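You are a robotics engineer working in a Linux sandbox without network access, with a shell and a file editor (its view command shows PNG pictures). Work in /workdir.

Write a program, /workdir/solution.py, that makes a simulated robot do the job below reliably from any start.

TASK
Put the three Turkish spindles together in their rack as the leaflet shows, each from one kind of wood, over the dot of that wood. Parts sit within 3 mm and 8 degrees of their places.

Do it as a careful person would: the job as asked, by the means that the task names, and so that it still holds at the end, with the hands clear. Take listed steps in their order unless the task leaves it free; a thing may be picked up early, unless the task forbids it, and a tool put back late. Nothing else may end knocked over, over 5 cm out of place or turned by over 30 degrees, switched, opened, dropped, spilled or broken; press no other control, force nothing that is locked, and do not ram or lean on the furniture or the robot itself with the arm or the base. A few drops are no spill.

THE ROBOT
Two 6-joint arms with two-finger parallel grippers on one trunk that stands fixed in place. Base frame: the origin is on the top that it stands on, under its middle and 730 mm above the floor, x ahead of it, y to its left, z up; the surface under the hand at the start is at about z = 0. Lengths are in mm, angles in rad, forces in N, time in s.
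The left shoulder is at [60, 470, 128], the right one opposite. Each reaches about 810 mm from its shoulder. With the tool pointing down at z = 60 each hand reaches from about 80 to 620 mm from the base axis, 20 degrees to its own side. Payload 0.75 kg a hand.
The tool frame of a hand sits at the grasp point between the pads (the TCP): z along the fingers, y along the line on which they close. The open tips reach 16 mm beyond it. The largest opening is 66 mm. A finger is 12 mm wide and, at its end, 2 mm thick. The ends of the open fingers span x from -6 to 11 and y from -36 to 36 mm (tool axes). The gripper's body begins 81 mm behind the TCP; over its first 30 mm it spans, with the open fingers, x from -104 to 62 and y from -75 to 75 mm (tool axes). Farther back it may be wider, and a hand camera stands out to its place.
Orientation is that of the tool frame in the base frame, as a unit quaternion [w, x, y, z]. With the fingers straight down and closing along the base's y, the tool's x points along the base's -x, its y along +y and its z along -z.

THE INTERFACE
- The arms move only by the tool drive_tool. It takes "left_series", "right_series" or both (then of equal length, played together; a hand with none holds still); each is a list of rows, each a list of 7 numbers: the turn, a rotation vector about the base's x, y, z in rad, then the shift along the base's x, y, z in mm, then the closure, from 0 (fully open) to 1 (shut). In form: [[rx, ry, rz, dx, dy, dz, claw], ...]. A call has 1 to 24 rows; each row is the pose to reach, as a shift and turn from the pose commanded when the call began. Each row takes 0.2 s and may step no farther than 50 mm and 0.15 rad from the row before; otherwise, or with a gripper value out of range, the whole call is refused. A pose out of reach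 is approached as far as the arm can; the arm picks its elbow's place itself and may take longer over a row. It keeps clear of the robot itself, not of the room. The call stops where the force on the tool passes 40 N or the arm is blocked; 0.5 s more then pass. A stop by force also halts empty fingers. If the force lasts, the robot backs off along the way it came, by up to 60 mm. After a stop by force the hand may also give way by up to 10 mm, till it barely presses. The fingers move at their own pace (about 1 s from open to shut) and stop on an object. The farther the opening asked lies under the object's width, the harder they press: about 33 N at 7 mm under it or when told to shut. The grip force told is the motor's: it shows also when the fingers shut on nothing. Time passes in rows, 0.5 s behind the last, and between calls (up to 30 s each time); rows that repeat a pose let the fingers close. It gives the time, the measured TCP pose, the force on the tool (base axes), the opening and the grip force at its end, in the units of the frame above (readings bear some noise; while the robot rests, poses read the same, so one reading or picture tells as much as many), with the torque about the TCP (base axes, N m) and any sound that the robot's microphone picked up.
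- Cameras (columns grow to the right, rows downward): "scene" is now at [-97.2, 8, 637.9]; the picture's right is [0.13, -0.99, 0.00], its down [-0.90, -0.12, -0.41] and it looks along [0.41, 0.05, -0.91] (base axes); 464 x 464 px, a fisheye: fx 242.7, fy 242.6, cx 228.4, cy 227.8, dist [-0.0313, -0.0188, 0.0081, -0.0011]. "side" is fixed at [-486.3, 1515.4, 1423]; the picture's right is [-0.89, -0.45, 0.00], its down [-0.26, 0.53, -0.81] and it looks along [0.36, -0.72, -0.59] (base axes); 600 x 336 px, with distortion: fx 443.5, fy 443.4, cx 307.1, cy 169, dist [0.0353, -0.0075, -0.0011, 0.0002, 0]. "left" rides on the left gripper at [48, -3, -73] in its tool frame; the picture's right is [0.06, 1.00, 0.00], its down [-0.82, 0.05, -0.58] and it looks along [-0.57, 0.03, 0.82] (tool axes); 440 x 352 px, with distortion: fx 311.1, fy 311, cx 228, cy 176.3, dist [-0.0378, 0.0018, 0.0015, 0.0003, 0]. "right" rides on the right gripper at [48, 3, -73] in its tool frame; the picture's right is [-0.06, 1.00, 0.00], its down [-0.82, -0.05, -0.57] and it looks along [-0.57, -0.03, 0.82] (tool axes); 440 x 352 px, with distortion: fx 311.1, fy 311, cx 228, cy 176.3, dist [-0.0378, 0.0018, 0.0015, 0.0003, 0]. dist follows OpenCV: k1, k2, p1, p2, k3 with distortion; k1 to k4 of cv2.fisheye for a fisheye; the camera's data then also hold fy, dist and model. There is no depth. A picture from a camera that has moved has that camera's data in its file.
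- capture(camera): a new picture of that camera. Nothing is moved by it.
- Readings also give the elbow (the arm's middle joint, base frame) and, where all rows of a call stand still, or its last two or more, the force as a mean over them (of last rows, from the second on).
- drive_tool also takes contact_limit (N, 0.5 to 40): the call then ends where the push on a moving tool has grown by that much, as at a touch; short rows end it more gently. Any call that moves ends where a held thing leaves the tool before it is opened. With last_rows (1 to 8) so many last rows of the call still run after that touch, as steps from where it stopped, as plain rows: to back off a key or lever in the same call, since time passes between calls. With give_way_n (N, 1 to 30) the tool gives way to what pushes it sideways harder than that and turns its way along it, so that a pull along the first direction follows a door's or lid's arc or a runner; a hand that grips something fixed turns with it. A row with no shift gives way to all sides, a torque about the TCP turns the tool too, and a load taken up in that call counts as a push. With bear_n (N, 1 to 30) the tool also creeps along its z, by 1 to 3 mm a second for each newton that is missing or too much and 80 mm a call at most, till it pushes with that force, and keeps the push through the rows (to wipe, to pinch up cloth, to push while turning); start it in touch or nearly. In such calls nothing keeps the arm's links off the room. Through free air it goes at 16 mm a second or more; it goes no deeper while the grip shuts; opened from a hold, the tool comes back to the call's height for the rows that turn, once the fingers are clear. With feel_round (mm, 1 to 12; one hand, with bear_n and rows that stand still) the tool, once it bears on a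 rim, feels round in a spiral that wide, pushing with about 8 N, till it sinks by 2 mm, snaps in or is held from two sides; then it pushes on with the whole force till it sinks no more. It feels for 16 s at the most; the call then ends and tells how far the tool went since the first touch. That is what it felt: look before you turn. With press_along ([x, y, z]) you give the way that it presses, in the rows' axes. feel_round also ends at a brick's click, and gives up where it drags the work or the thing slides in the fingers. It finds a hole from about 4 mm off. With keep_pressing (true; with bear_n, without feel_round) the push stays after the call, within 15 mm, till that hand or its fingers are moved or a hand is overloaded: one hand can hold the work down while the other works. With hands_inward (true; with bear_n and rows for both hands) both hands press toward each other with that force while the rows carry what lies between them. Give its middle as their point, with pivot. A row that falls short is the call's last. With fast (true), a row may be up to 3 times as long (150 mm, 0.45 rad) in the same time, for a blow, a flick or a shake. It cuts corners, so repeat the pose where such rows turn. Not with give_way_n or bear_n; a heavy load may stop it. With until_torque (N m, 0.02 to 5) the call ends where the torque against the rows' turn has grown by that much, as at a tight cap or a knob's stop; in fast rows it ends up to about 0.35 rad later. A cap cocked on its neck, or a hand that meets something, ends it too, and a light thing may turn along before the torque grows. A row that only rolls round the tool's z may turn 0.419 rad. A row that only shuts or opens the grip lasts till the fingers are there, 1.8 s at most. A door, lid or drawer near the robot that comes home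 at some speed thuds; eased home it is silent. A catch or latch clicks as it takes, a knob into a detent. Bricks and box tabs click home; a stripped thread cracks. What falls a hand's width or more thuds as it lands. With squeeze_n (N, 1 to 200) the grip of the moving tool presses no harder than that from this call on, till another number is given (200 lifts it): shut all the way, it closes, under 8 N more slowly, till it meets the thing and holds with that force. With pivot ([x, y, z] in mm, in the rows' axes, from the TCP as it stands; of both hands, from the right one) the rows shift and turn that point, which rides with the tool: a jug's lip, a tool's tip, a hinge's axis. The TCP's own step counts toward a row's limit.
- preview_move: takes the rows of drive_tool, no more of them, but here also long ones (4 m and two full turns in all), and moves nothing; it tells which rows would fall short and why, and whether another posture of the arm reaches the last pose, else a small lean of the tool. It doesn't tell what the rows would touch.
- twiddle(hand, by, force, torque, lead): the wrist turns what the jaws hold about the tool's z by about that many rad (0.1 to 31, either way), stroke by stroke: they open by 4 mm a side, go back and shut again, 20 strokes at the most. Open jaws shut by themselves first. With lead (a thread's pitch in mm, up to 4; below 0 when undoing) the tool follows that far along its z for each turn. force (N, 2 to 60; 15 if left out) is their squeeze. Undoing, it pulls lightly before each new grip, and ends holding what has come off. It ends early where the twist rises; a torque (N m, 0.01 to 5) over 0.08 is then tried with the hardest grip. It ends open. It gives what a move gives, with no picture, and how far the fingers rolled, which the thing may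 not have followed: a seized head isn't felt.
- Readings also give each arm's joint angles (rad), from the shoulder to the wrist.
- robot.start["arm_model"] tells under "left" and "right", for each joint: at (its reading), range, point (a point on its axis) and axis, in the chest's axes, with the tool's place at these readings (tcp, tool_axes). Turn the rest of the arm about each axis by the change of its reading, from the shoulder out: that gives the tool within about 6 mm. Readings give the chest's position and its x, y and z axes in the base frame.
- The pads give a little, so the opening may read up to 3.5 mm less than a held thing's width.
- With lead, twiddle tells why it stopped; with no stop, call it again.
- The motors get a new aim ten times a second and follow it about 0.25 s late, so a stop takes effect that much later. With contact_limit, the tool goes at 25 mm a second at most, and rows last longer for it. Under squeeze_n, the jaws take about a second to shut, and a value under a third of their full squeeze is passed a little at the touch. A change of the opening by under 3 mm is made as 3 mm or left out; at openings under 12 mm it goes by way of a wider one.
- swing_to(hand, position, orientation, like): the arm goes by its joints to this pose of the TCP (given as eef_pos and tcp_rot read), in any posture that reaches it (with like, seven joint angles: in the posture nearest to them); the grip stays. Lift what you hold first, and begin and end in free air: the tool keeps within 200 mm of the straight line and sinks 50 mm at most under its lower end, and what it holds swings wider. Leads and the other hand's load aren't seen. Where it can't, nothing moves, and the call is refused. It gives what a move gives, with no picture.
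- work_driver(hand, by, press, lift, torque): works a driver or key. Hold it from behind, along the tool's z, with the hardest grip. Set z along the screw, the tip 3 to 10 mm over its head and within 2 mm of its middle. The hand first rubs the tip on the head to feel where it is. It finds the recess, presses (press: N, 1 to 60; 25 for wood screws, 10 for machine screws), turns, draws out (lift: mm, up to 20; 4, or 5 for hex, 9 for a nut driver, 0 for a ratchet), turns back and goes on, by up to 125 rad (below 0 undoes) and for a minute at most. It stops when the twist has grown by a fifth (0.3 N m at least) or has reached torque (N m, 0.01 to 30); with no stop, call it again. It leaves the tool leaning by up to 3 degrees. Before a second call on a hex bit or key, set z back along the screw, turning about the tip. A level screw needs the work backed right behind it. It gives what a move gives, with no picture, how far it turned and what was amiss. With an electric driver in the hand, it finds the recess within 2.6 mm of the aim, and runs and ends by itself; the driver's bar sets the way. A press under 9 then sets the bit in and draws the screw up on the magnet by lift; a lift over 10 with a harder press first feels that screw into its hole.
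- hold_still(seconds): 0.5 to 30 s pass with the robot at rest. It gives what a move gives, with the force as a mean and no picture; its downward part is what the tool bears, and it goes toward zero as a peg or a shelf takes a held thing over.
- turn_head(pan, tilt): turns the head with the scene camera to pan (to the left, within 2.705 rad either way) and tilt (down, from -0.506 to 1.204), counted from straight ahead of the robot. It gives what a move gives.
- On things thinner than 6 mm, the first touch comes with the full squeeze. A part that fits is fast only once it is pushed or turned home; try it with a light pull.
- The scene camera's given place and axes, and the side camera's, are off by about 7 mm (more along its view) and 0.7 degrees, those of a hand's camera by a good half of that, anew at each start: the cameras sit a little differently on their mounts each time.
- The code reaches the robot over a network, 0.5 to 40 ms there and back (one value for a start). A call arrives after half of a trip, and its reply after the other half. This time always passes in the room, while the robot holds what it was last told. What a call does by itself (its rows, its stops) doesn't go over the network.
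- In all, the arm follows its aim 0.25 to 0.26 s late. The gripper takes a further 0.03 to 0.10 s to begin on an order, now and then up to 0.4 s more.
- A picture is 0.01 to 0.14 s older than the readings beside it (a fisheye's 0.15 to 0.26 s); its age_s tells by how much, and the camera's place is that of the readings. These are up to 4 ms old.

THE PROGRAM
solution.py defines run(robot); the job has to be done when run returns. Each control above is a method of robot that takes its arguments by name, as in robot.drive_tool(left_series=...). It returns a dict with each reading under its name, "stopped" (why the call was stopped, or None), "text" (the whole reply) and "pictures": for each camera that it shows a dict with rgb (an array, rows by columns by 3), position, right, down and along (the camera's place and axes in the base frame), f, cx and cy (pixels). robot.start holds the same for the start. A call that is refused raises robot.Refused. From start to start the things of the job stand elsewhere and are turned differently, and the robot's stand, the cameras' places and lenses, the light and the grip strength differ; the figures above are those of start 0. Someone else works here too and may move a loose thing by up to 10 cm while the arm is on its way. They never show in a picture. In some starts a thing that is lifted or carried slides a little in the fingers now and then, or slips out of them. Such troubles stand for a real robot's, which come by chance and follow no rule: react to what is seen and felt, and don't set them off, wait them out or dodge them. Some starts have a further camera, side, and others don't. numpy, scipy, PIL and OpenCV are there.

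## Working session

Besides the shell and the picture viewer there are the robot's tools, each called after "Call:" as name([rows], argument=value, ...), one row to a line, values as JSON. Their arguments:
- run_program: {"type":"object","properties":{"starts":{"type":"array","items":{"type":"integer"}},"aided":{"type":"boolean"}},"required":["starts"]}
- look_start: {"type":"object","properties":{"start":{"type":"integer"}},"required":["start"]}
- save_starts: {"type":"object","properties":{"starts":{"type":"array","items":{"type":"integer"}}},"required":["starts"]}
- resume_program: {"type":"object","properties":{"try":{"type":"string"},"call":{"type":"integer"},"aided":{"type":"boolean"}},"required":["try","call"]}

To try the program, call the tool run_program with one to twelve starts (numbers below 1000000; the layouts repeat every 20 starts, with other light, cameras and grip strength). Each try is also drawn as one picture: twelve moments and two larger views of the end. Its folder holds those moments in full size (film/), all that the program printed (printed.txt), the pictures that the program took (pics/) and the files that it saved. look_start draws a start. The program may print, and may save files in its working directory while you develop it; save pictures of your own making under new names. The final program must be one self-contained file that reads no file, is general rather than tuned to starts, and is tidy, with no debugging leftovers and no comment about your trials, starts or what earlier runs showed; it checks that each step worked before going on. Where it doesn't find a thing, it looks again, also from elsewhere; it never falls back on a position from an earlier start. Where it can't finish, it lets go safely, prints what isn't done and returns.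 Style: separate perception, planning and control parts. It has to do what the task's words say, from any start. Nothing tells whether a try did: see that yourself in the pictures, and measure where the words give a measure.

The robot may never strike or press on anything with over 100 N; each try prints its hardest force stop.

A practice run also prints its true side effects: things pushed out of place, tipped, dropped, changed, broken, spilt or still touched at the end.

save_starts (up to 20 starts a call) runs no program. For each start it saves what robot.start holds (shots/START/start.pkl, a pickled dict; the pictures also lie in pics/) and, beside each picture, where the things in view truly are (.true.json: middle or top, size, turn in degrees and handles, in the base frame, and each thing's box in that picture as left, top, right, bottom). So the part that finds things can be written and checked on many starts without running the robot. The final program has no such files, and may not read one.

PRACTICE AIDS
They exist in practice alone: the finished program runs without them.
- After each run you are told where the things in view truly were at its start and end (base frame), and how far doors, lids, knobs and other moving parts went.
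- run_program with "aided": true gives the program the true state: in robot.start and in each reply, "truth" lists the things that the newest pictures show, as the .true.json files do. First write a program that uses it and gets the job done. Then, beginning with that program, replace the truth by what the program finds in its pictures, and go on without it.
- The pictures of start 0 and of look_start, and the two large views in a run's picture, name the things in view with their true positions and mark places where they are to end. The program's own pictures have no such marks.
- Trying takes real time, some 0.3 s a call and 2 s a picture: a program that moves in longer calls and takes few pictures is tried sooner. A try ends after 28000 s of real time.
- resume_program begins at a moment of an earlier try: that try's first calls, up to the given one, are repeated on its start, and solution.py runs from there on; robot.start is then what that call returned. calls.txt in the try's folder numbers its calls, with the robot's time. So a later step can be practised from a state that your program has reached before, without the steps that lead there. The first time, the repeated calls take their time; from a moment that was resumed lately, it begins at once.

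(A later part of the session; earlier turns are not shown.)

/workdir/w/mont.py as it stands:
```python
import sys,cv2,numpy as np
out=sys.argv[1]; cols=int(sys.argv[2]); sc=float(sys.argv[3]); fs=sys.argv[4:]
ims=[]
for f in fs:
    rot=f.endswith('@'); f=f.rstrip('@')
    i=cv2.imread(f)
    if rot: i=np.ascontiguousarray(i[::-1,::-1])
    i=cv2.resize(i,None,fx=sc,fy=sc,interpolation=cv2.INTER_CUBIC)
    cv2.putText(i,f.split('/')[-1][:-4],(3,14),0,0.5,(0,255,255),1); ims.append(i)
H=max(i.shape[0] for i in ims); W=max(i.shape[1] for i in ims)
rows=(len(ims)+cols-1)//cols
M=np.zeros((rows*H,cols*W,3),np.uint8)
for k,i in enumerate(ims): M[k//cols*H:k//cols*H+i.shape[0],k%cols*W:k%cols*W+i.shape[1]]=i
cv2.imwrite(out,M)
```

```bash
cd /workdir/runs/012_start5; grep -v "obs rack" trace.txt | sed -n '/INSPECT/,$p' | cut -c1-130 | head -90
```

```text
[110] INSPECT walnut thick arm t=275
[113]   obs walnut thick arm sup 0.79 n 142 step 1.1 err [-2.2 -0.2 -2.1]
[115]   obs walnut thick arm sup 0.85 n 94 step 1.9 err [-2.4  0.1 -1.4]
[115] PLAN walnut thick arm left direct cost 0.09 [ 0.5   0.41  1.7  -0.    1.04 -1.01]
[115] PICK walnut thick arm t=287
[117]    grip 36.0 36.0
[120]    settled 1.35
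[121]   obs walnut thick arm sup 0.85 n 92 step 1.4 err [-2.4  0.3 -1. ]
[123]    settled 1.19
[124]   obs walnut thick arm sup 0.85 n 100 step 0.6 err [-2.3  0.3 -1. ]
[126]    settled 0.33
[127]   obs walnut thick arm sup 0.84 n 104 step 0.9 err [-2.3  0.2 -1. ]
[129]    grip 0 21.4
[130]   obs walnut thick arm sup 0.83 n 83 step 0.9 err [-2.1  0.  -1. ]
[131]    push miss [-0.  -0.   4.9] [-2. -7.  4.] F [2.7, -2.5, -5.6]
[132]   obs walnut thick arm sup 0.82 n 84 step 0.8 err [-2.1  0.  -1.9]
[132] PUT_IN left t=310
[135]   obs walnut thick arm sup 0.85 n 82 step 1.1 err [-2.1  0.1 -0.7]
[137]    settled 0.94
[138]   obs walnut thick arm sup 0.82 n 83 step 1.1 err [-2.3  0.2 -0.3]
[143]    settled 3.27
[144]   obs walnut thick arm sup 0.81 n 82 step 1.0 err [-3.1  0.4 -1.2]
[146]    settled 0.32
[147]    push miss [ 0.4 -0.7  1.7] [ 0.  1. -2.] F [3.5, -5.0, 6.2]
[148]    push miss [ 0.3 -0.7 -1.3] [ 3. -2. -1.] F [3.0, -5.3, 7.2]
[149]    push miss [ 0.3 -0.6 -2.3] [ 6.  1. -0.] F [3.9, -5.2, 11.0]
[150]   obs walnut thick arm sup 0.83 n 82 step 0.4 err [-3.5 -0.3 -1.2]
[152]    grip 36.0 35.5
[153]    push miss [-0.9 -0.5  3.2] [ 3.  0. -2.] F [-4.0, 6.8, -8.3]
[153] INSPECT walnut thick arm t=339
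[156]    grip 66.0 66.0
[157]   obs walnut thick arm sup 0.78 n 95 step 2.1 err [-3.6  1.5  1.8]
[159]   obs walnut thick arm sup 0.71 n 132 step 1.8 err [-1.2 -0.3  3.1]
[159]   misfit walnut thick arm 5.73
[159] PLAN walnut thick arm left direct cost 0.08 [ 1.07  0.29  1.5  -0.2   1.21 -0.38]
[159] PICK walnut thick arm t=346
[161]    grip 36.0 36.0
[164]    settled 1.21
[165]   obs walnut thick arm sup 0.78 n 111 step 1.7 err [-1.9 -0.7 -2.9]
[167]    settled 0.62
[168]   obs walnut thick arm sup 0.79 n 99 step 1.0 err [-3.3  0.6 -0. ]
[173]    settled 1.72
[174]   obs walnut thick arm sup 0.81 n 106 step 1.3 err [-3.3  0.2 -0.6]
[175]    settled 0.65
[177]    grip 0 21.4
[178]   obs walnut thick arm sup 0.81 n 82 step 0.8 err [-2.9 -0.1 -0.3]
[179]    push miss [-0.8 -0.6  3.9] [-4. -1. -2.] F [-8.1, 13.4, -8.8]
[180]   obs walnut thick arm sup 0.85 n 83 step 1.4 err [-3.4  0.3 -0.8]
[180] PUT_IN left t=376
[182]   obs walnut thick arm sup 0.85 n 83 step 0.8 err [-2.7 -0.1 -1.5]
[183]    settled 1.41
[184]   obs walnut thick arm sup 0.85 n 83 step 0.6 err [-3.1 -0.  -1.7]
[189]    settled 0.27
[190]   obs walnut thick arm sup 0.80 n 83 step 0.8 err [-3.4 -0.6 -1.1]
[191]    push miss [ 0.2 -0.1 -0.1] [-1. -2. -3.] F [-5.8, 7.6, -0.7]
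[192]    push miss [ 0.3  0.1 -0.9] [-0. -1. -1.] F [2.8, -6.1, 7.3]
[193]    push miss [-0.   0.4 -1.2] [4. 1. 2.] F [4.2, -6.8, 8.5]
[194]   obs walnut thick arm sup 0.83 n 82 step 0.4 err [-3.2  0.  -0.9]
[196]    grip 36.0 35.5
[197]    push miss [ 0.1 -0.4  1. ] [-4. -1. -2.] F [0.0, 0.4, -8.7]
[197] INSPECT walnut thick arm t=398
[200]    grip 66.0 66.0
[201]   obs walnut thick arm sup 0.78 n 95 step 1.4 err [-3.3  1.1  0.7]
[203]   obs walnut thick arm sup 0.81 n 92 step 2.1 err [-3.1  0.8 -0.1]
[203]   misfit walnut thick arm 1.46
[203] INSPECT walnut thin arm t=405
[206]   obs walnut thin arm sup 0.81 n 89 step 2.2 err [-4.4 -0.4 -1.9]
[208]   obs walnut thin arm sup 0.84 n 111 step 3.2 err [-4.5 -0.  -1.8]
[208] PLAN walnut thin arm right relay cost 0.60 [ 0.34 -0.13  2.45  0.21  0.83  0.27]
[208] PICK walnut thin arm t=413
[210]    grip 30.0 30.0
[212]    settled 1.48
[213]   obs walnut thin arm sup 0.84 n 90 step 1.8 err [-4.2  0.1 -1.2]
[215]    settled 1.45
[216]   obs walnut thin arm sup 0.82 n 96 step 1.5 err [-4.1  0.1 -1.1]
[220]    settled 0.34
[221]   obs walnut thin arm sup 0.81 n 101 step 1.6 err [-4.   0.1 -1. ]
[223]    grip 0 15.4
[224]   obs walnut thin arm sup 0.77 n 80 step 1.0 err [-3.9 -0.2 -1.5]
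[225]    push miss [-0.   0.2  1.5] [ 4. -4. 11.] F [2.8, 0.3, -9.5]
[226]   obs walnut thin arm sup 0.79 n 80 step 0.6 err [-3.2 -0.1 -1.2]
[226] PUT_DOWN right t=438
there is no place to put the walnut thin arm down
[226] PUT_IN right t=438
[226] PUT_DOWN right t=438
there is no place to put the walnut thin arm down
[226] PUT_IN right t=438
[226] PUT_DOWN right t=438
there is no place to put the walnut thin arm down
[226] PUT_IN right t=438
```

```bash
cd /workdir/runs/012_start5; python ../../w/mont.py ../../w/a.png 3 0.8 o0127.jpg o0144.jpg o0150.jpg o0157.jpg o0159.jpg o0165.jpg o0203.jpg o0221.jpg o0226.jpg; sed -n '/^\[135\]/,/^\[160\]/p' trace.txt | grep "obs rack"
```

```text
[135]   obs rack sup 0.76 n 263 step 2.1 err [-3.3  0.4 -0.4]
[138]   obs rack sup 0.74 n 288 step 4.6 err [-3.3  0.4 -0.4]
[144]   obs rack sup 0.73 n 288 step 2.1 err [-3.2  0.4 -0.4]
[150]   obs rack sup 0.74 n 264 step 1.0 err [-3.2  0.4 -0.4]
[157]   obs rack sup 0.77 n 558 step 1.0 err [-3.2  0.4 -0.4]
[159]   obs rack sup 0.76 n 231 step 1.0 err [-3.2  0.4 -0.4]
[165]   obs rack sup 0.69 n 488 step 0.9 err [-3.3  0.4 -0.4]
[168]   obs rack sup 0.76 n 394 step 0.9 err [-3.3  0.4 -0.4]
[174]   obs rack sup 0.74 n 323 step 1.5 err [-3.3  0.4 -0.4]
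[178]   obs rack sup 0.73 n 247 step 1.4 err [-3.3  0.4 -0.4]
[180]   obs rack sup 0.73 n 266 step 1.0 err [-3.3  0.4 -0.4]
[182]   obs rack sup 0.75 n 289 step 2.0 err [-3.3  0.4 -0.4]
[184]   obs rack sup 0.75 n 285 step 1.4 err [-3.3  0.4 -0.4]
[190]   obs rack sup 0.74 n 288 step 0.9 err [-3.3  0.4 -0.4]
[194]   obs rack sup 0.74 n 253 step 0.8 err [-3.3  0.4 -0.4]
[201]   obs rack sup 0.76 n 552 step 1.2 err [-3.3  0.4 -0.4]
[203]   obs rack sup 0.77 n 239 step 1.0 err [-3.3  0.4 -0.4]
```

View /workdir/w/a.png

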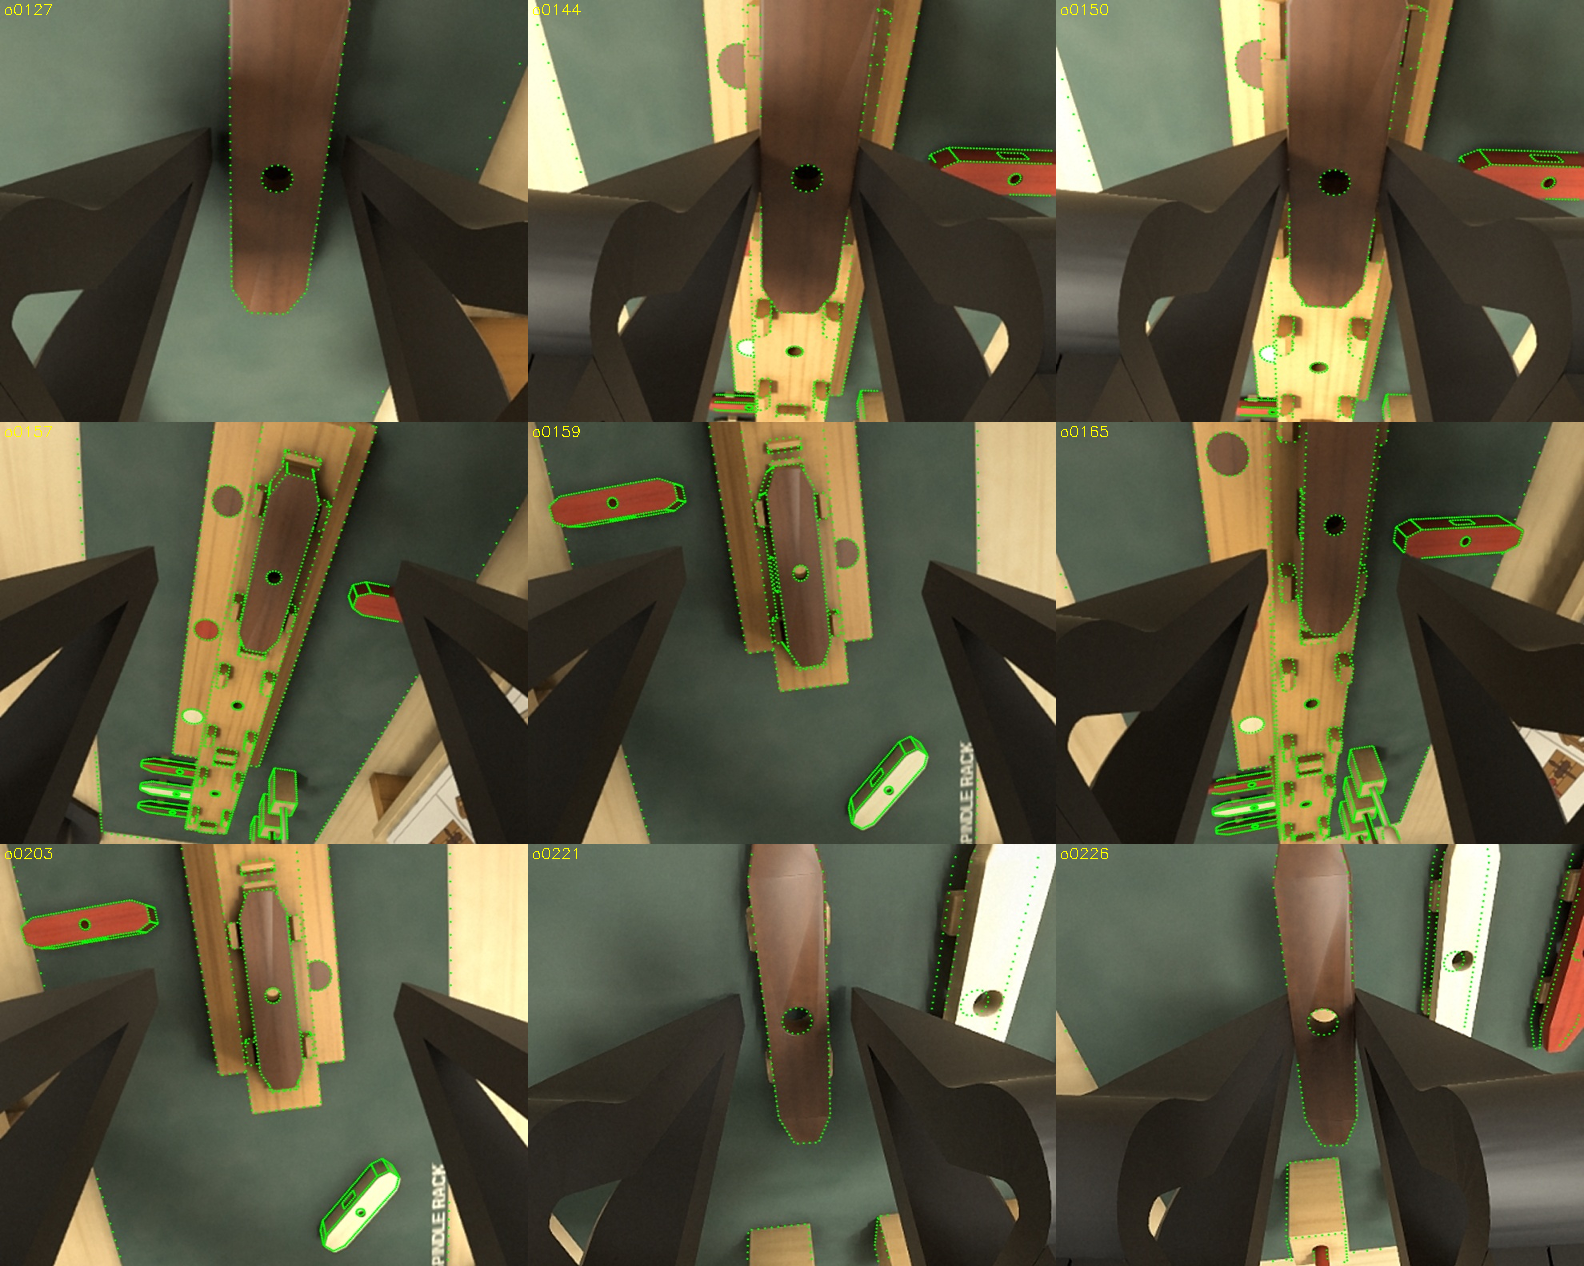

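```bash
cd /workdir/w; wc -l src/*.py; cat build.sh; cat src/a_geometry.py src/b_shapes.py
```

```text
  167 src/a_geometry.py
  255 src/b_shapes.py
  229 src/c_vision.py
  426 src/d_scene.py
  344 src/e_plan.py
  133 src/f_arm.py
  327 src/g_job.py
 1881 total
#!/bin/bash
# usage: build.sh [extra files]  -> solution.py
cd /workdir; cat w/src/*.py > w/core.py; cat w/core.py "$@" > solution.py; python -c "import ast;ast.parse(open('solution.py').read())"
"""Assembles three Turkish spindles in their rack.

Lengths are in mm and angles in rad. A pose is a 4 x 4 matrix; a twist is a
rotation vector followed by a shift. The file has these parts: geometry, models,
perception, planning, control and the job itself.
"""
import itertools
import math
from dataclasses import dataclass, replace
from functools import cached_property

import cv2
import numpy as np
from scipy.spatial.transform import Rotation


class Trouble(Exception):
    """A step did not go as planned; the job looks again and retries."""


# =============================================================================
# Geometry
# =============================================================================

def frame(rotation=None, position=None):
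    pose = np.eye(4)
    if rotation is not None:
        pose[:3, :3] = rotation
    if position is not None:
        pose[:3, 3] = position
    return pose


def shift(x=0.0, y=0.0, z=0.0):
    return frame(position=(x, y, z))


def rot_x(angle):
    c, s = math.cos(angle), math.sin(angle)
    return frame([[1, 0, 0], [0, c, -s], [0, s, c]])


def rot_y(angle):
    c, s = math.cos(angle), math.sin(angle)
    return frame([[c, 0, s], [0, 1, 0], [-s, 0, c]])


def rot_z(angle):
    c, s = math.cos(angle), math.sin(angle)
    return frame([[c, -s, 0], [s, c, 0], [0, 0, 1]])


def inverse(pose):
    return frame(pose[:3, :3].T, -pose[:3, :3].T @ pose[:3, 3])


def apply(pose, points):
    return np.asarray(points, float) @ pose[:3, :3].T + pose[:3, 3]


def twist(vector):
    return frame(cv2.Rodrigues(np.array(vector[:3], float))[0], vector[3:])


def untwist(pose):
    return np.r_[Rotation.from_matrix(pose[:3, :3]).as_rotvec(), pose[:3, 3]]


def adjoint(pose):
    """Carries twists from the pose's own frame into its parent's."""
    x, y, z = pose[:3, 3]
    out = np.zeros((6, 6))
    out[:3, :3] = out[3:, 3:] = pose[:3, :3]
    out[3:, :3] = np.array([[0, -z, y], [z, 0, -x], [-y, x, 0]]) @ pose[:3, :3]
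    return out


def unit(vectors):
    return vectors / np.linalg.norm(vectors, axis=-1, keepdims=True)


def gap(a, b):
    """The distance and the angle between two poses."""
    difference = untwist(inverse(a) @ b)
    return np.linalg.norm(difference[3:]), np.linalg.norm(difference[:3])


def blend(a, b, share):
    return a @ twist(untwist(inverse(a) @ b) * share)


def heading(pose):
    return math.atan2(pose[1, 0], pose[0, 0])


def level(pose):
    """The pose with its tilt taken out."""
    return shift(*pose[:3, 3]) @ rot_z(heading(pose))


# =============================================================================
# Models: the arm
# =============================================================================

MIRROR = {'left': -1, 'right': 1}
UPPER_ARM, ELBOW_BEND, FOREARM, HAND = 305.94, 0.1974, 300.0, 199.7
JOINT_LOW = np.array([-3.054, -1.815, 0.035, -3.054, -1.832, -3.054])
JOINT_HIGH = np.array([3.054, 1.221, 3.106, 3.054, 2.199, 3.054])
FULL_OPENING = 66.0
TOOL_DOWN = rot_y(math.pi)
FINGERTIP = np.array([3.5, 0.0, 16.0])


def shoulder(side):
    return np.array([60.0, -470.0 * MIRROR[side], 128.0])


def link_poses(side, q):
    """The frames behind each of the six joints; the last one is the tool's."""
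    sign = MIRROR[side]
    waist = shift(*shoulder(side)) @ rot_z(sign * q[0])
    upper = waist @ rot_y(q[1] + ELBOW_BEND)
    elbow = upper @ shift(z=UPPER_ARM) @ rot_y(q[2] - ELBOW_BEND)
    wrist = elbow @ shift(z=FOREARM) @ rot_z(sign * q[3])
    hand = wrist @ rot_y(q[4])
    return waist, upper, elbow, wrist, hand, hand @ rot_z(sign * q[5]) @ shift(z=HAND)


def tool_pose(side, q):
    return link_poses(side, q)[-1]


def tool_jacobian(side, q):
    """The tool's twist, in its own frame, for a turn of each joint."""
    links = link_poses(side, q)
    back, sign = inverse(links[-1]), MIRROR[side]
    axes = ((2, sign), (1, 1), (1, 1), (2, sign), (1, 1), (2, sign))
    return np.array([adjoint(back @ link)[:, axis] * way
                     for link, (axis, way) in zip(links, axes)]).T


def joint_solutions(side, pose):
    """The elbow-up postures for a tool pose: none, or one for each wrist flip."""
    sign = MIRROR[side]
    wrist = pose[:3, 3] - pose[:3, 2] * HAND - shoulder(side)
    span = np.linalg.norm(wrist)
    if not 60 < span < UPPER_ARM + FOREARM - 0.5:
        return []
    waist = math.atan2(wrist[1], wrist[0])
    bend = math.acos((span ** 2 - UPPER_ARM ** 2 - FOREARM ** 2) / (2 * UPPER_ARM * FOREARM))
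    lean = (math.atan2(math.hypot(wrist[0], wrist[1]), wrist[2])
            - math.acos((UPPER_ARM ** 2 + span ** 2 - FOREARM ** 2) / (2 * UPPER_ARM * span)))
    m = (rot_z(waist) @ rot_y(lean + bend)).T @ pose
    return [np.array([sign * waist, lean - ELBOW_BEND, bend + ELBOW_BEND,
                      sign * math.atan2(flip * m[1, 2], flip * m[0, 2]),
                      flip * math.acos(min(1.0, max(-1.0, m[2, 2]))),
                      sign * math.atan2(flip * m[2, 1], -flip * m[2, 0])]) for flip in (1, -1)]


def camera_mount(side):
    """The drawing's place of a hand camera in its tool frame."""
    sign = MIRROR[side]
    along = unit(np.array([-0.574, -0.034 * sign, 0.818]))
    right = np.array([-0.059 * sign, 0.998, 0.0])
    right = unit(right - along * (right @ along))
    return frame(np.c_[right, np.cross(along, right), along], (47.5, 2.5 * sign, -72.5))


# =============================================================================
# Models: the things
# =============================================================================

class Shape:
    """Convex solids, with samples of the edges that a picture shows of them.

    An edge sample holds a point, the edge's direction, the normals of the two
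    faces beside it and the length of edge that it stands for.
    """

    def __init__(self):
        self.solids = []
        self.corners = np.zeros((0, 3))
        self.samples = np.zeros((0, 13))
        self.profile = np.zeros((0, 4))
        self.core = np.zeros((0, 3))
        self.radius = 0.0

    def line(self, start, end, normal_a, normal_b, step):
        start, end = np.array(start, float), np.array(end, float)
        length = np.linalg.norm(end - start)
        count = max(1, round(length / step))
        points = start + (np.arange(count)[:, None] + 0.5) / count * (end - start)
        rest = np.r_[(end - start) / length, normal_a, normal_b, length / count]
        self.samples = np.vstack([self.samples, np.c_[points, np.tile(rest, (count, 1))]])

    def outline(self, corners, normal, step):
        for i, corner in enumerate(corners):
            self.line(corner, corners[i - 1], normal, normal, step)

    def ring(self, centre, radius, facing, count=16):
        angles = np.arange(count) * 2 * np.pi / count
        out = np.c_[np.cos(angles), np.sin(angles), np.zeros(count)]
        rest = np.tile([0, 0, facing, 0, 0, facing, 4 * np.pi * radius / count], (count, 1))
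        self.samples = np.vstack(
            [self.samples, np.c_[np.array(centre) + radius * out, np.cross([0, 0, 1], out), rest]])

    def loft(self, sections, step=None):
        """Adds the convex solid through these polygons and, with a step, its creases."""
        sections = np.array(sections, float)
        following = np.roll(sections, -1, 1)
        centre = sections.mean((0, 1))

        def outward(normals, points):
            return unit(normals) * np.sign(((points - centre) * normals).sum(-1, keepdims=True))

        sides = outward(np.cross(following[1:] - sections[:-1], sections[1:] - following[:-1]),
                        sections[:-1])
        caps = outward(np.cross(sections, following).sum(1)[[0, -1]], sections[[0, -1], 0])
        normals = np.vstack([sides.reshape(-1, 3), caps])
        points = np.vstack([sections[:-1].reshape(-1, 3), sections[[0, -1], 0]])
        self.solids.append((normals, (normals * points).sum(1)))
        self.corners = np.vstack([self.corners, sections.reshape(-1, 3)])
        self.radius = max(self.radius, np.linalg.norm(sections, axis=2).max())
        if step is None:
            return
        rows, count = sections.shape[:2]
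        bands = [np.tile(caps[0], (count, 1)), *sides, np.tile(caps[1], (count, 1))]
        for i, j in itertools.product(range(rows), range(count)):
            if bands[i][j] @ bands[i + 1][j] < 0.9:
                self.line(sections[i, j], following[i, j], bands[i][j], bands[i + 1][j], step)
            if i < rows - 1 and sides[i, j] @ sides[i, j - 1] < 0.95:
                self.line(sections[i, j], sections[i + 1, j], sides[i, j], sides[i, j - 1], step)

    def box(self, x, y, z, step=None):
        self.loft([[(x[0], y[0], h), (x[1], y[0], h), (x[1], y[1], h), (x[0], y[1], h)]
                   for h in z], step)

    def lathe(self, points):
        """Adds a convex solid turned about z, from its (z, radius) points."""
        angles = np.arange(12) * np.pi / 6
        self.loft([np.c_[r * np.cos(angles), r * np.sin(angles), np.full(12, z)]
                   for z, r in points])
        for (z0, r0), (z1, r1) in zip(points, points[1:]):
            count = round((z1 - z0) / 2)
            shares = (np.arange(count) + 0.5) / count
            rest = np.tile([(r1 - r0) / (z1 - z0), (z1 - z0) / count], (count, 1))
            self.profile = np.vstack(
                [self.profile, np.c_[z0 + shares * (z1 - z0), r0 + shares * (r1 - r0), rest]])

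    def edges(self, eye):
        """The edge samples that face an eye, with the outline of turned solids."""
        rays = unit(eye - self.samples[:, :3])
        facing = np.maximum((rays * self.samples[:, 6:9]).sum(1),
                            (rays * self.samples[:, 9:12]).sum(1))
        found = [self.samples[facing > 0.04]]
        if len(self.profile):
            z, radius, slope, length = self.profile.T
            cosine = (radius + slope * (eye[2] - z)) / max(math.hypot(eye[0], eye[1]), 1e-6)
            for sign in (1, -1):
                angle = math.atan2(eye[1], eye[0]) + sign * np.arccos(cosine.clip(-1, 1))
                out = np.c_[np.cos(angle), np.sin(angle), np.zeros(len(z))]
                along = unit(np.c_[out[:, :2] * slope[:, None], np.ones(len(z))])
                rows = np.c_[out[:, :2] * radius[:, None], z, along, out, out, length]
                found.append(rows[abs(cosine) < 0.95])
        return np.vstack(found)

    @cached_property
    def planes(self):
        """The normals and offsets of all faces, in one row for each solid."""
        most = max(len(offsets) for _, offsets in self.solids)
        return (np.array([np.resize(normals, (most, 3)) for normals, _ in self.solids]),
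                np.array([np.resize(offsets, most) for _, offsets in self.solids]))

    def hides(self, eye, points):
        """Which points the solids hide from an eye."""
        normals, offsets = self.planes
        rate = normals @ (points - eye).T
        room = (offsets - 0.25 - normals @ eye)[..., None]
        crossing = room / np.where(abs(rate) < 1e-9, 1e-9, rate)
        entering = rate <= -1e-9
        return (np.where(entering, crossing, 0).max(1).clip(0, None)
                < np.where(entering, 1, crossing).min(1).clip(None, 1)).any(0)

    def distance(self, points):
        """A lower bound of each point's distance from the solids."""
        normals, offsets = self.planes
        return (normals @ points.T - offsets[..., None]).max(1).min(0)


BOARD_TOP = 9.0
PLATE_TOP = 106.0
CRADLES = (112.0, 0.0, -112.0)
DOT_X, DOT_Z = -34.0, 24.3
THICK_HALF = (48.0, 11.0, 10.0)
THIN_HALF = (48.0, 8.0, 4.0)
SHAFT_TIP, SHAFT_SHOULDER, KNOB_MIDDLE, KNOB_RADIUS = -63.0, 27.0, 40.0, 7.5


def rack_shape():
    """The rack about the middle of its foot, long in y, with the dots toward -x."""
    shape = Shape()
    shape.box((-50, 50), (-180, 180), (8, DOT_Z), 6)
    shape.box((-20, 20), (-180, 180), (90, PLATE_TOP), 4)
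    for k in (1, -1):
        shape.box((-20, 20), (k * 162.3, k * 178), (DOT_Z, 90), 5)
    side_guide = ((11.4, 0), (17.4, 0), (17.4, 11), (11.4, 8.8))
    end_guide = ((48.55, 0), (53.5, 0), (53.5, 8), (48.55, 5.7))
    for y in CRADLES:
        shape.ring((0, y, PLATE_TOP), 4, 1)
        shape.ring((DOT_X, y, DOT_Z), 11, 1, 24)
        for k in (1, -1):
            for j in (1, -1):
                shape.loft([[(k * a, y + j * b, PLATE_TOP + h) for a, h in side_guide]
                            for b in (24, 36)], 3)
            shape.loft([[(b, y + k * a, PLATE_TOP + h) for a, h in end_guide] for b in (-8, 8)], 3)
    return shape


def bar_core():
    return np.array([(k * x, 0, 0) for k in (1, -1) for x in range(20, 40, 3)], float)


def thick_shape():
    """The thick arm: long in x, its slot along y and its hole along z."""
    length, width, height = THICK_HALF
    shape = Shape()
    plan = [(length, 5.8), (37.6, width), (-37.6, width), (-length, 5.8)]
    plan += [(-x, -y) for x, y in plan]
    shape.loft([[(x, y, z) for x, y in plan] for z in (-height, height)], 2)
    for k in (1, -1):
        shape.ring((0, 0, k * height), 3.65, k)
        shape.outline([(a * 8.45, k * width, b * 4.35)
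                       for a, b in ((1, 1), (1, -1), (-1, -1), (-1, 1))], (0, k, 0), 2)
    shape.core = bar_core()
    return shape


def thin_shape():
    """The thin arm: long in x, its hole along z."""
    length, width, height = THIN_HALF
    shape = Shape()
    stations = ((-length, 4, 2.1), (-34, width, height), (34, width, height), (length, 4, 2.1))
    shape.loft([[(x, w, h), (x, -w, h), (x, -w, -h), (x, w, -h)] for x, w, h in stations], 2)
    for k in (1, -1):
        shape.ring((0, 0, k * height), 3.8, k)
    shape.core = bar_core()
    return shape


def shaft_shape():
    """The shaft: along z, with the knob on top."""
    shape = Shape()
    shape.lathe([(SHAFT_TIP, 1), (-53, 3.25), (SHAFT_SHOULDER, 3.25)])
    shape.lathe([(SHAFT_SHOULDER, 5.2), (32, KNOB_RADIUS), (48.2, KNOB_RADIUS), (57.6, 3.65)])
    shape.lathe([(57.6, 3.65), (63, 2.8)])
    shape.core = np.array([(0, 0, z) for z in range(-10, 54, 4)], float)
    return shape


def block_shape():
    """The block that a shaft stands in, about the middle of its foot."""
    shape = Shape()
    shape.box((-14, 14), (-14, 14), (0, 45), 3)
    return shape


def board_shape():
    shape = Shape()
    shape.box((-165, 165), (-440, 440), (0, BOARD_TOP))
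    shape.outline([(a * 165, b * 440, BOARD_TOP)
                   for a, b in ((1, 1), (1, -1), (-1, -1), (-1, 1))], (0, 0, 1), 10)
    return shape


def stand_shape():
    """The leaflet on its stand, about the point on the table under its lower edge."""
    shape = Shape()
    sheet = [(0, 210, 82), (0, -210, 82), (130, -210, 346), (130, 210, 346)]
    shape.outline(sheet, unit(np.array([-264.0, 0, 130])), 10)
    shape.loft([[(x, y, z) for x, z in ((0, 81), (130, 345), (195, 81))] for y in (-210, 210)])
    shape.box((-12, 205), (-225, 225), (66, 80), 12)
    for k in (1, -1):
        shape.box((-7, 200), (k * 204, k * 222), (0, 66), 12)
    return shape


def trunk_shape():
    """The head's mast and the feet of both arms."""
    shape = Shape()
    shape.box((-48, 48), (-48, 48), (0, 15))
    shape.box((-100, 28), (-28, 28), (0, 650))
    for k in (1, -1):
        shape.box((-45, 160), (k * 372, k * 568), (0, 22))
        shape.box((5, 115), (k * 415, k * 525), (0, 165))
    return shape


def finger_shape(opening):
    """The edges of both fingers that their hand's camera sees."""
    shape = Shape()
    for k in (1, -1):
        front, outer, back, heel, base = (
            (x, k * (y + opening / 2), z) for x, y, z in
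            ((8.4, 0, 16), (8.4, 2.1, 16), (-1.45, -0.05, 16),
             (-24.15, 6.25, -45), (20.3, 28.7, -45)))
        for start, end in ((front, back), (back, heel), (outer, base)):
            shape.line(start, end, (0.5, 0, -0.8), (1, 0, 0), 1.5)
    return shape


def finger_silhouettes(opening):
    """For each finger, a polygon that covers it in its hand's pictures."""
    corners = np.array([(-31.6, 8.3, -65), (-1.45, 0, 16), (8.4, 0, 16), (8.4, 2.1, 16),
                        (17.3, 22, -29.5), (17.3, 90, -29.5), (-31.6, 140, -65)])
    polygon = np.vstack([np.linspace(a, b, 10) for a, b in zip(corners, np.roll(corners, -1, 0))])
    return [(polygon + (0, opening / 2, 0)) * (1, k, 1) for k in (1, -1)]


SHAPES = {'rack': rack_shape(), 'board': board_shape(), 'stand': stand_shape(),
          'trunk': trunk_shape(), 'block': block_shape(), 'thick arm': thick_shape(),
          'thin arm': thin_shape(), 'shaft': shaft_shape()}
```

```bash
cd /workdir/w; cat src/c_vision.py
```

```text
# =============================================================================
# Perception: fitting a shape to the edges in one picture
# =============================================================================

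EDGE_DIRECTIONS = 12
CELL = 60


class Picture:
    """One picture with its lens, its edge maps and a mask of what not to trust."""

    def __init__(self, data, camera):
        self.camera = camera
        self.rgb = data['rgb']
        self.height, self.width = self.rgb.shape[:2]
        self.focal = np.array([data['f'], data.get('fy', data['f'])])
        self.centre = np.array([data['cx'], data['cy']])
        self.distortion = np.array(data['dist'], float)
        self.fisheye = data.get('model') == 'fisheye'
        opponent = np.float32([[0.35, 0.9, 0.3], [0.45, -0.9, 0.3], [0.2, 0, -0.6]])
        self.colours = cv2.GaussianBlur(self.rgb.astype(np.float32) @ opponent, (0, 0), 0.7)
        self.brightness = cv2.GaussianBlur(self.colours[..., 0], (0, 0), 3) + 25
        self.mask = np.zeros((self.height, self.width), np.uint8)
        self._distances = None

    def project(self, points):
        """The pixels of points given in the camera's frame."""
        xy = points[..., :2] / np.maximum(points[..., 2:], 1e-3)
        r2, k = (xy * xy).sum(-1, keepdims=True), self.distortion
        if self.fisheye:
            radius = np.sqrt(r2) + 1e-9
            angle = np.arctan(radius)
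            a2 = angle * angle
            xy = xy * angle * (1 + a2 * (k[0] + a2 * (k[1] + a2 * (k[2] + a2 * k[3])))) / radius
        else:
            r2, tangential = np.minimum(r2, 2), k[[3, 2]]
            xy = (xy * (1 + r2 * (k[0] + r2 * (k[1] + r2 * k[4])))
                  + 2 * xy * (xy @ tangential)[..., None] + r2 * tangential)
        return xy * self.focal + self.centre

    def shows(self, points):
        """Which points of the camera's frame fall on the unmasked picture."""
        pixels = self.project(points)
        inside = ((points[:, 2] > 15) & (pixels > 3).all(1)
                  & (pixels < (self.width - 4, self.height - 4)).all(1))
        column, row = np.where(inside[:, None], pixels, 0).round().astype(int).T
        return inside & (self.mask[row, column] == 0)

    def mask_out(self, polygons):
        self.mask[:] = 0
        for polygon in polygons:
            cv2.fillPoly(self.mask, [np.int32(self.project(polygon).round())], 1)
        self.mask = cv2.dilate(self.mask, cv2.getStructuringElement(cv2.MORPH_ELLIPSE, (7, 7)))
        self._distances = None

    def tones_at(self, points):
        """The redness, yellowness and brightness, as logarithms, at points of the camera's frame."""
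        column, row = self.project(points).round().astype(int).T
        red, green, blue = np.log(self.rgb[row, column] + 4.0).T
        return np.c_[red - green, green - blue, (red + green) / 2]

    def edges_near(self, pixels, normals, reach):
        """The offsets and strengths of the edges along each pixel's normal."""
        def probe(image, offsets, aside=0.0, mode=cv2.INTER_LINEAR):
            tangents = np.c_[-normals[:, 1], normals[:, 0]]
            places = (pixels + aside * tangents)[:, None] + offsets[..., None] * normals[:, None]
            return cv2.remap(image, places.astype(np.float32), None, mode,
                             borderMode=cv2.BORDER_REPLICATE)

        steps = np.arange(-reach - 1.5, reach + 1.6, 0.5)
        profile = sum(probe(self.colours, steps, aside) for aside in (-1.3, 0, 1.3)) / 3
        slope = np.linalg.norm(profile[:, 4:] - profile[:, :-4], axis=2) / 2
        slope = slope / probe(self.brightness, np.zeros(1))
        before, here, after = slope[:, :-2], slope[:, 1:-1], slope[:, 2:]
        peak = (here > before) & (here >= after) & (here > 0.012)
        curvature = np.minimum(before - 2 * here + after, -1e-6)
        offsets = steps[3:-3] + 0.25 * (before - after) / curvature * peak
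        peak &= probe(self.mask, offsets, mode=cv2.INTER_NEAREST) == 0
        return offsets, np.where(peak, here ** 2 / (here ** 2 + 0.035 ** 2), 0)

    def edge_distances(self):
        """For each edge direction, every pixel's distance from such an edge."""
        if self._distances is None:
            smooth = cv2.GaussianBlur(self.colours, (0, 0), 0.8)
            gx, gy = (cv2.Sobel(smooth, cv2.CV_32F, i, 1 - i) / 8 for i in (1, 0))
            xx, yy, xy = (gx * gx).sum(2), (gy * gy).sum(2), (gx * gy).sum(2)
            angle = 0.5 * np.arctan2(2 * xy, xx - yy)
            strength = 1000 * np.sqrt(xx + yy) / self.brightness
            edges = cv2.Canny(np.int16(strength * np.cos(angle)),
                              np.int16(strength * np.sin(angle)), 18, 35, L2gradient=True)
            edges = (edges > 0) & (self.mask == 0)
            aligned = (edges & (abs(np.cos(angle - k * np.pi / EDGE_DIRECTIONS)) > 0.965)
                       for k in range(EDGE_DIRECTIONS))
            self._distances = np.stack(
                [cv2.distanceTransform(np.uint8(~a), cv2.DIST_L2, 3) for a in aligned])
        return self._distances


def in_sight(picture, points, occluders):
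    """Which points the picture shows; occluders are (shape, pose in the camera) pairs."""
    seen = picture.shows(points)
    rays = unit(points)
    for shape, pose in occluders:
        near = seen & (pose[:3, 3] @ pose[:3, 3] - (rays @ pose[:3, 3]) ** 2 < shape.radius ** 2)
        if near.any():
            back = inverse(pose)
            seen[near] = ~shape.hides(back[:3, 3], apply(back, points[near]))
    return seen


class Outline:
    """The edge samples that a picture should show of a shape at a pose in the camera."""

    def __init__(self, picture, shape, pose, occluders):
        self.picture = picture
        edges = shape.edges(inverse(pose)[:3, 3])
        edges = edges[in_sight(picture, apply(pose, edges[:, :3]), [*occluders, (shape, pose)])]
        points = apply(pose, edges[:, :3])
        self.pixels = picture.project(points)
        flow = np.stack([(picture.project(points + 0.1 * pose[:3, k]) - self.pixels) * 10
                         for k in range(3)], 2)
        tangents = np.einsum('nij,nj->ni', flow, edges[:, 3:6])
        scale = np.linalg.norm(tangents, axis=1) + 1e-9
        self.normals = np.c_[-tangents[:, 1], tangents[:, 0]] / scale[:, None]
        self.weights = np.minimum(scale * edges[:, 12] / 5, 1)
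        self.jacobian = np.concatenate([np.cross(edges[:, None, :3], flow), flow], 2)

    def agreement(self, twists, blur, count):
        """For each small twist of the shape, the share of its edges that meet picture edges."""
        total = np.cumsum(self.weights)
        some = np.searchsorted(total, (np.arange(count) + 0.5) / count * total[-1])
        angles = np.arctan2(self.normals[some, 1], self.normals[some, 0])
        directions = np.round(angles / np.pi * EDGE_DIRECTIONS).astype(int) % EDGE_DIRECTIONS
        moves = (twists @ self.jacobian[some].reshape(-1, 6).T).reshape(len(twists), -1, 2)
        column, row = np.moveaxis((self.pixels[some] + moves + 0.5).astype(int), 2, 0)
        picture = self.picture
        c, r = column.clip(0, picture.width - 1), row.clip(0, picture.height - 1)
        match = np.exp(-0.5 * (picture.edge_distances()[directions, r, c] / blur) ** 2)
        match[(c != column) | (r != row) | (picture.mask[r, c] > 0)] = 0.2
        return match.mean(1)


@dataclass
class Fit:
    """A shape's best pose in a camera, reached from a guess by the twist spread @ step."""
    pose: np.ndarray
    spread: np.ndarray
    step: np.ndarray
    information: np.ndarray
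    score: float
    support: float
    amount: float


def refine(picture, shape, guess, spread, occluders, step, blurs):
    """Pulls the outline onto the nearest edges, with a unit normal prior on step."""
    for blur in blurs:
        outline = Outline(picture, shape, guess @ twist(spread @ step), occluders)
        if len(outline.pixels) < 4:
            return None
        offsets, strengths = picture.edges_near(outline.pixels, outline.normals,
                                                math.ceil(2.5 * blur + 1))
        slopes = np.einsum('ni,nij->nj', outline.normals, outline.jacobian) @ spread
        change = np.zeros(6)
        for _ in range(4):
            pull = strengths * np.exp(-0.5 * ((offsets - (slopes @ change)[:, None]) / blur) ** 2)
            total = pull.sum(1)
            weights = outline.weights * total / (total + 0.15)
            targets = (pull * offsets).sum(1) / (total + 1e-9)
            information = slopes.T @ (slopes * weights[:, None]) / blur ** 2
            change = np.linalg.solve(np.eye(6) + information,
                                     slopes.T @ (weights * targets) / blur ** 2 - step)
        step = step + change
    amount = outline.weights.sum()
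    score = outline.weights @ (np.log1p(total / 0.15) - 0.6) - 0.5 * step @ step
    return Fit(guess @ twist(spread @ step), spread, step, information, score,
               weights.sum() / amount, amount)


def match(picture, shape, guess, spread, occluders, trials=3000):
    """The best fit among the poses guess @ twist(spread @ step), or None if out of sight."""
    outline = Outline(picture, shape, guess, occluders)
    if len(outline.pixels) < 4:
        return None
    flow = (outline.jacobian @ spread).reshape(-1, 6)
    variances, axes = np.linalg.eigh(flow.T @ flow / len(outline.pixels))
    pixels_per_step = np.sqrt(np.maximum(variances, 1e-9))
    starts = [np.zeros(6)]
    if pixels_per_step.max() > 1.5:
        random = np.random.default_rng(0)
        steps = random.normal(size=(trials, 6)) * 1.1
        for blur, keep in ((5, 50), (3.5, 25), (2.5, 10), (2, 3)):
            scores = (outline.weights.sum() * outline.agreement(steps @ spread.T, blur, 120)
                      - 0.5 * (steps ** 2).sum(1))
            places, best = steps @ axes * pixels_per_step, []
            for _ in range(keep):
                best.append(scores.argmax())
                scores[np.linalg.norm(places - places[best[-1]], axis=1) < 1.2 * blur] = -np.inf
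            best = steps[best]
            around = np.repeat(best, trials // 3 // keep, 0)
            scatter = random.normal(size=around.shape) * np.minimum(0.7 * blur / pixels_per_step, 0.5)
            steps = np.vstack([best, around + scatter @ axes.T])
        starts += list(best)
    fits = [refine(picture, shape, guess, spread, occluders, start, (2.5, 1.7, 1.2))
            for start in starts]
    best = max(filter(None, fits), key=lambda fit: fit.score, default=None)
    return best and refine(picture, shape, guess, spread, occluders, best.step, (1.2, 0.9, 0.7, 0.7))


def sweep(picture, shape, guesses, occluders, keep):
    """Slides the shape level about each guess, a pose in the world; returns the best poses."""
    along = np.linspace(-CELL / 2, CELL / 2, 17)
    slides = np.array([(x, y, 0) for x in along for y in along])
    to_camera, found = inverse(picture.camera.pose()), []
    for guess in guesses:
        outline = Outline(picture, shape, to_camera @ guess, occluders)
        amount = outline.weights.sum()
        if amount < 12:
            continue
        twists = np.c_[np.zeros_like(slides), slides @ guess[:3, :3]]
        scores = outline.agreement(twists, 2.5, 48) * amount / (amount + 12)
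        found.append((scores.max(), shift(*slides[scores.argmax()]) @ guess))
    best = []
    for _, pose in sorted(found, key=lambda item: -item[0]):
        if len(best) < keep and all(gap(pose, other)[0] > 20 for other in best):
            best.append(pose)
    return best
```

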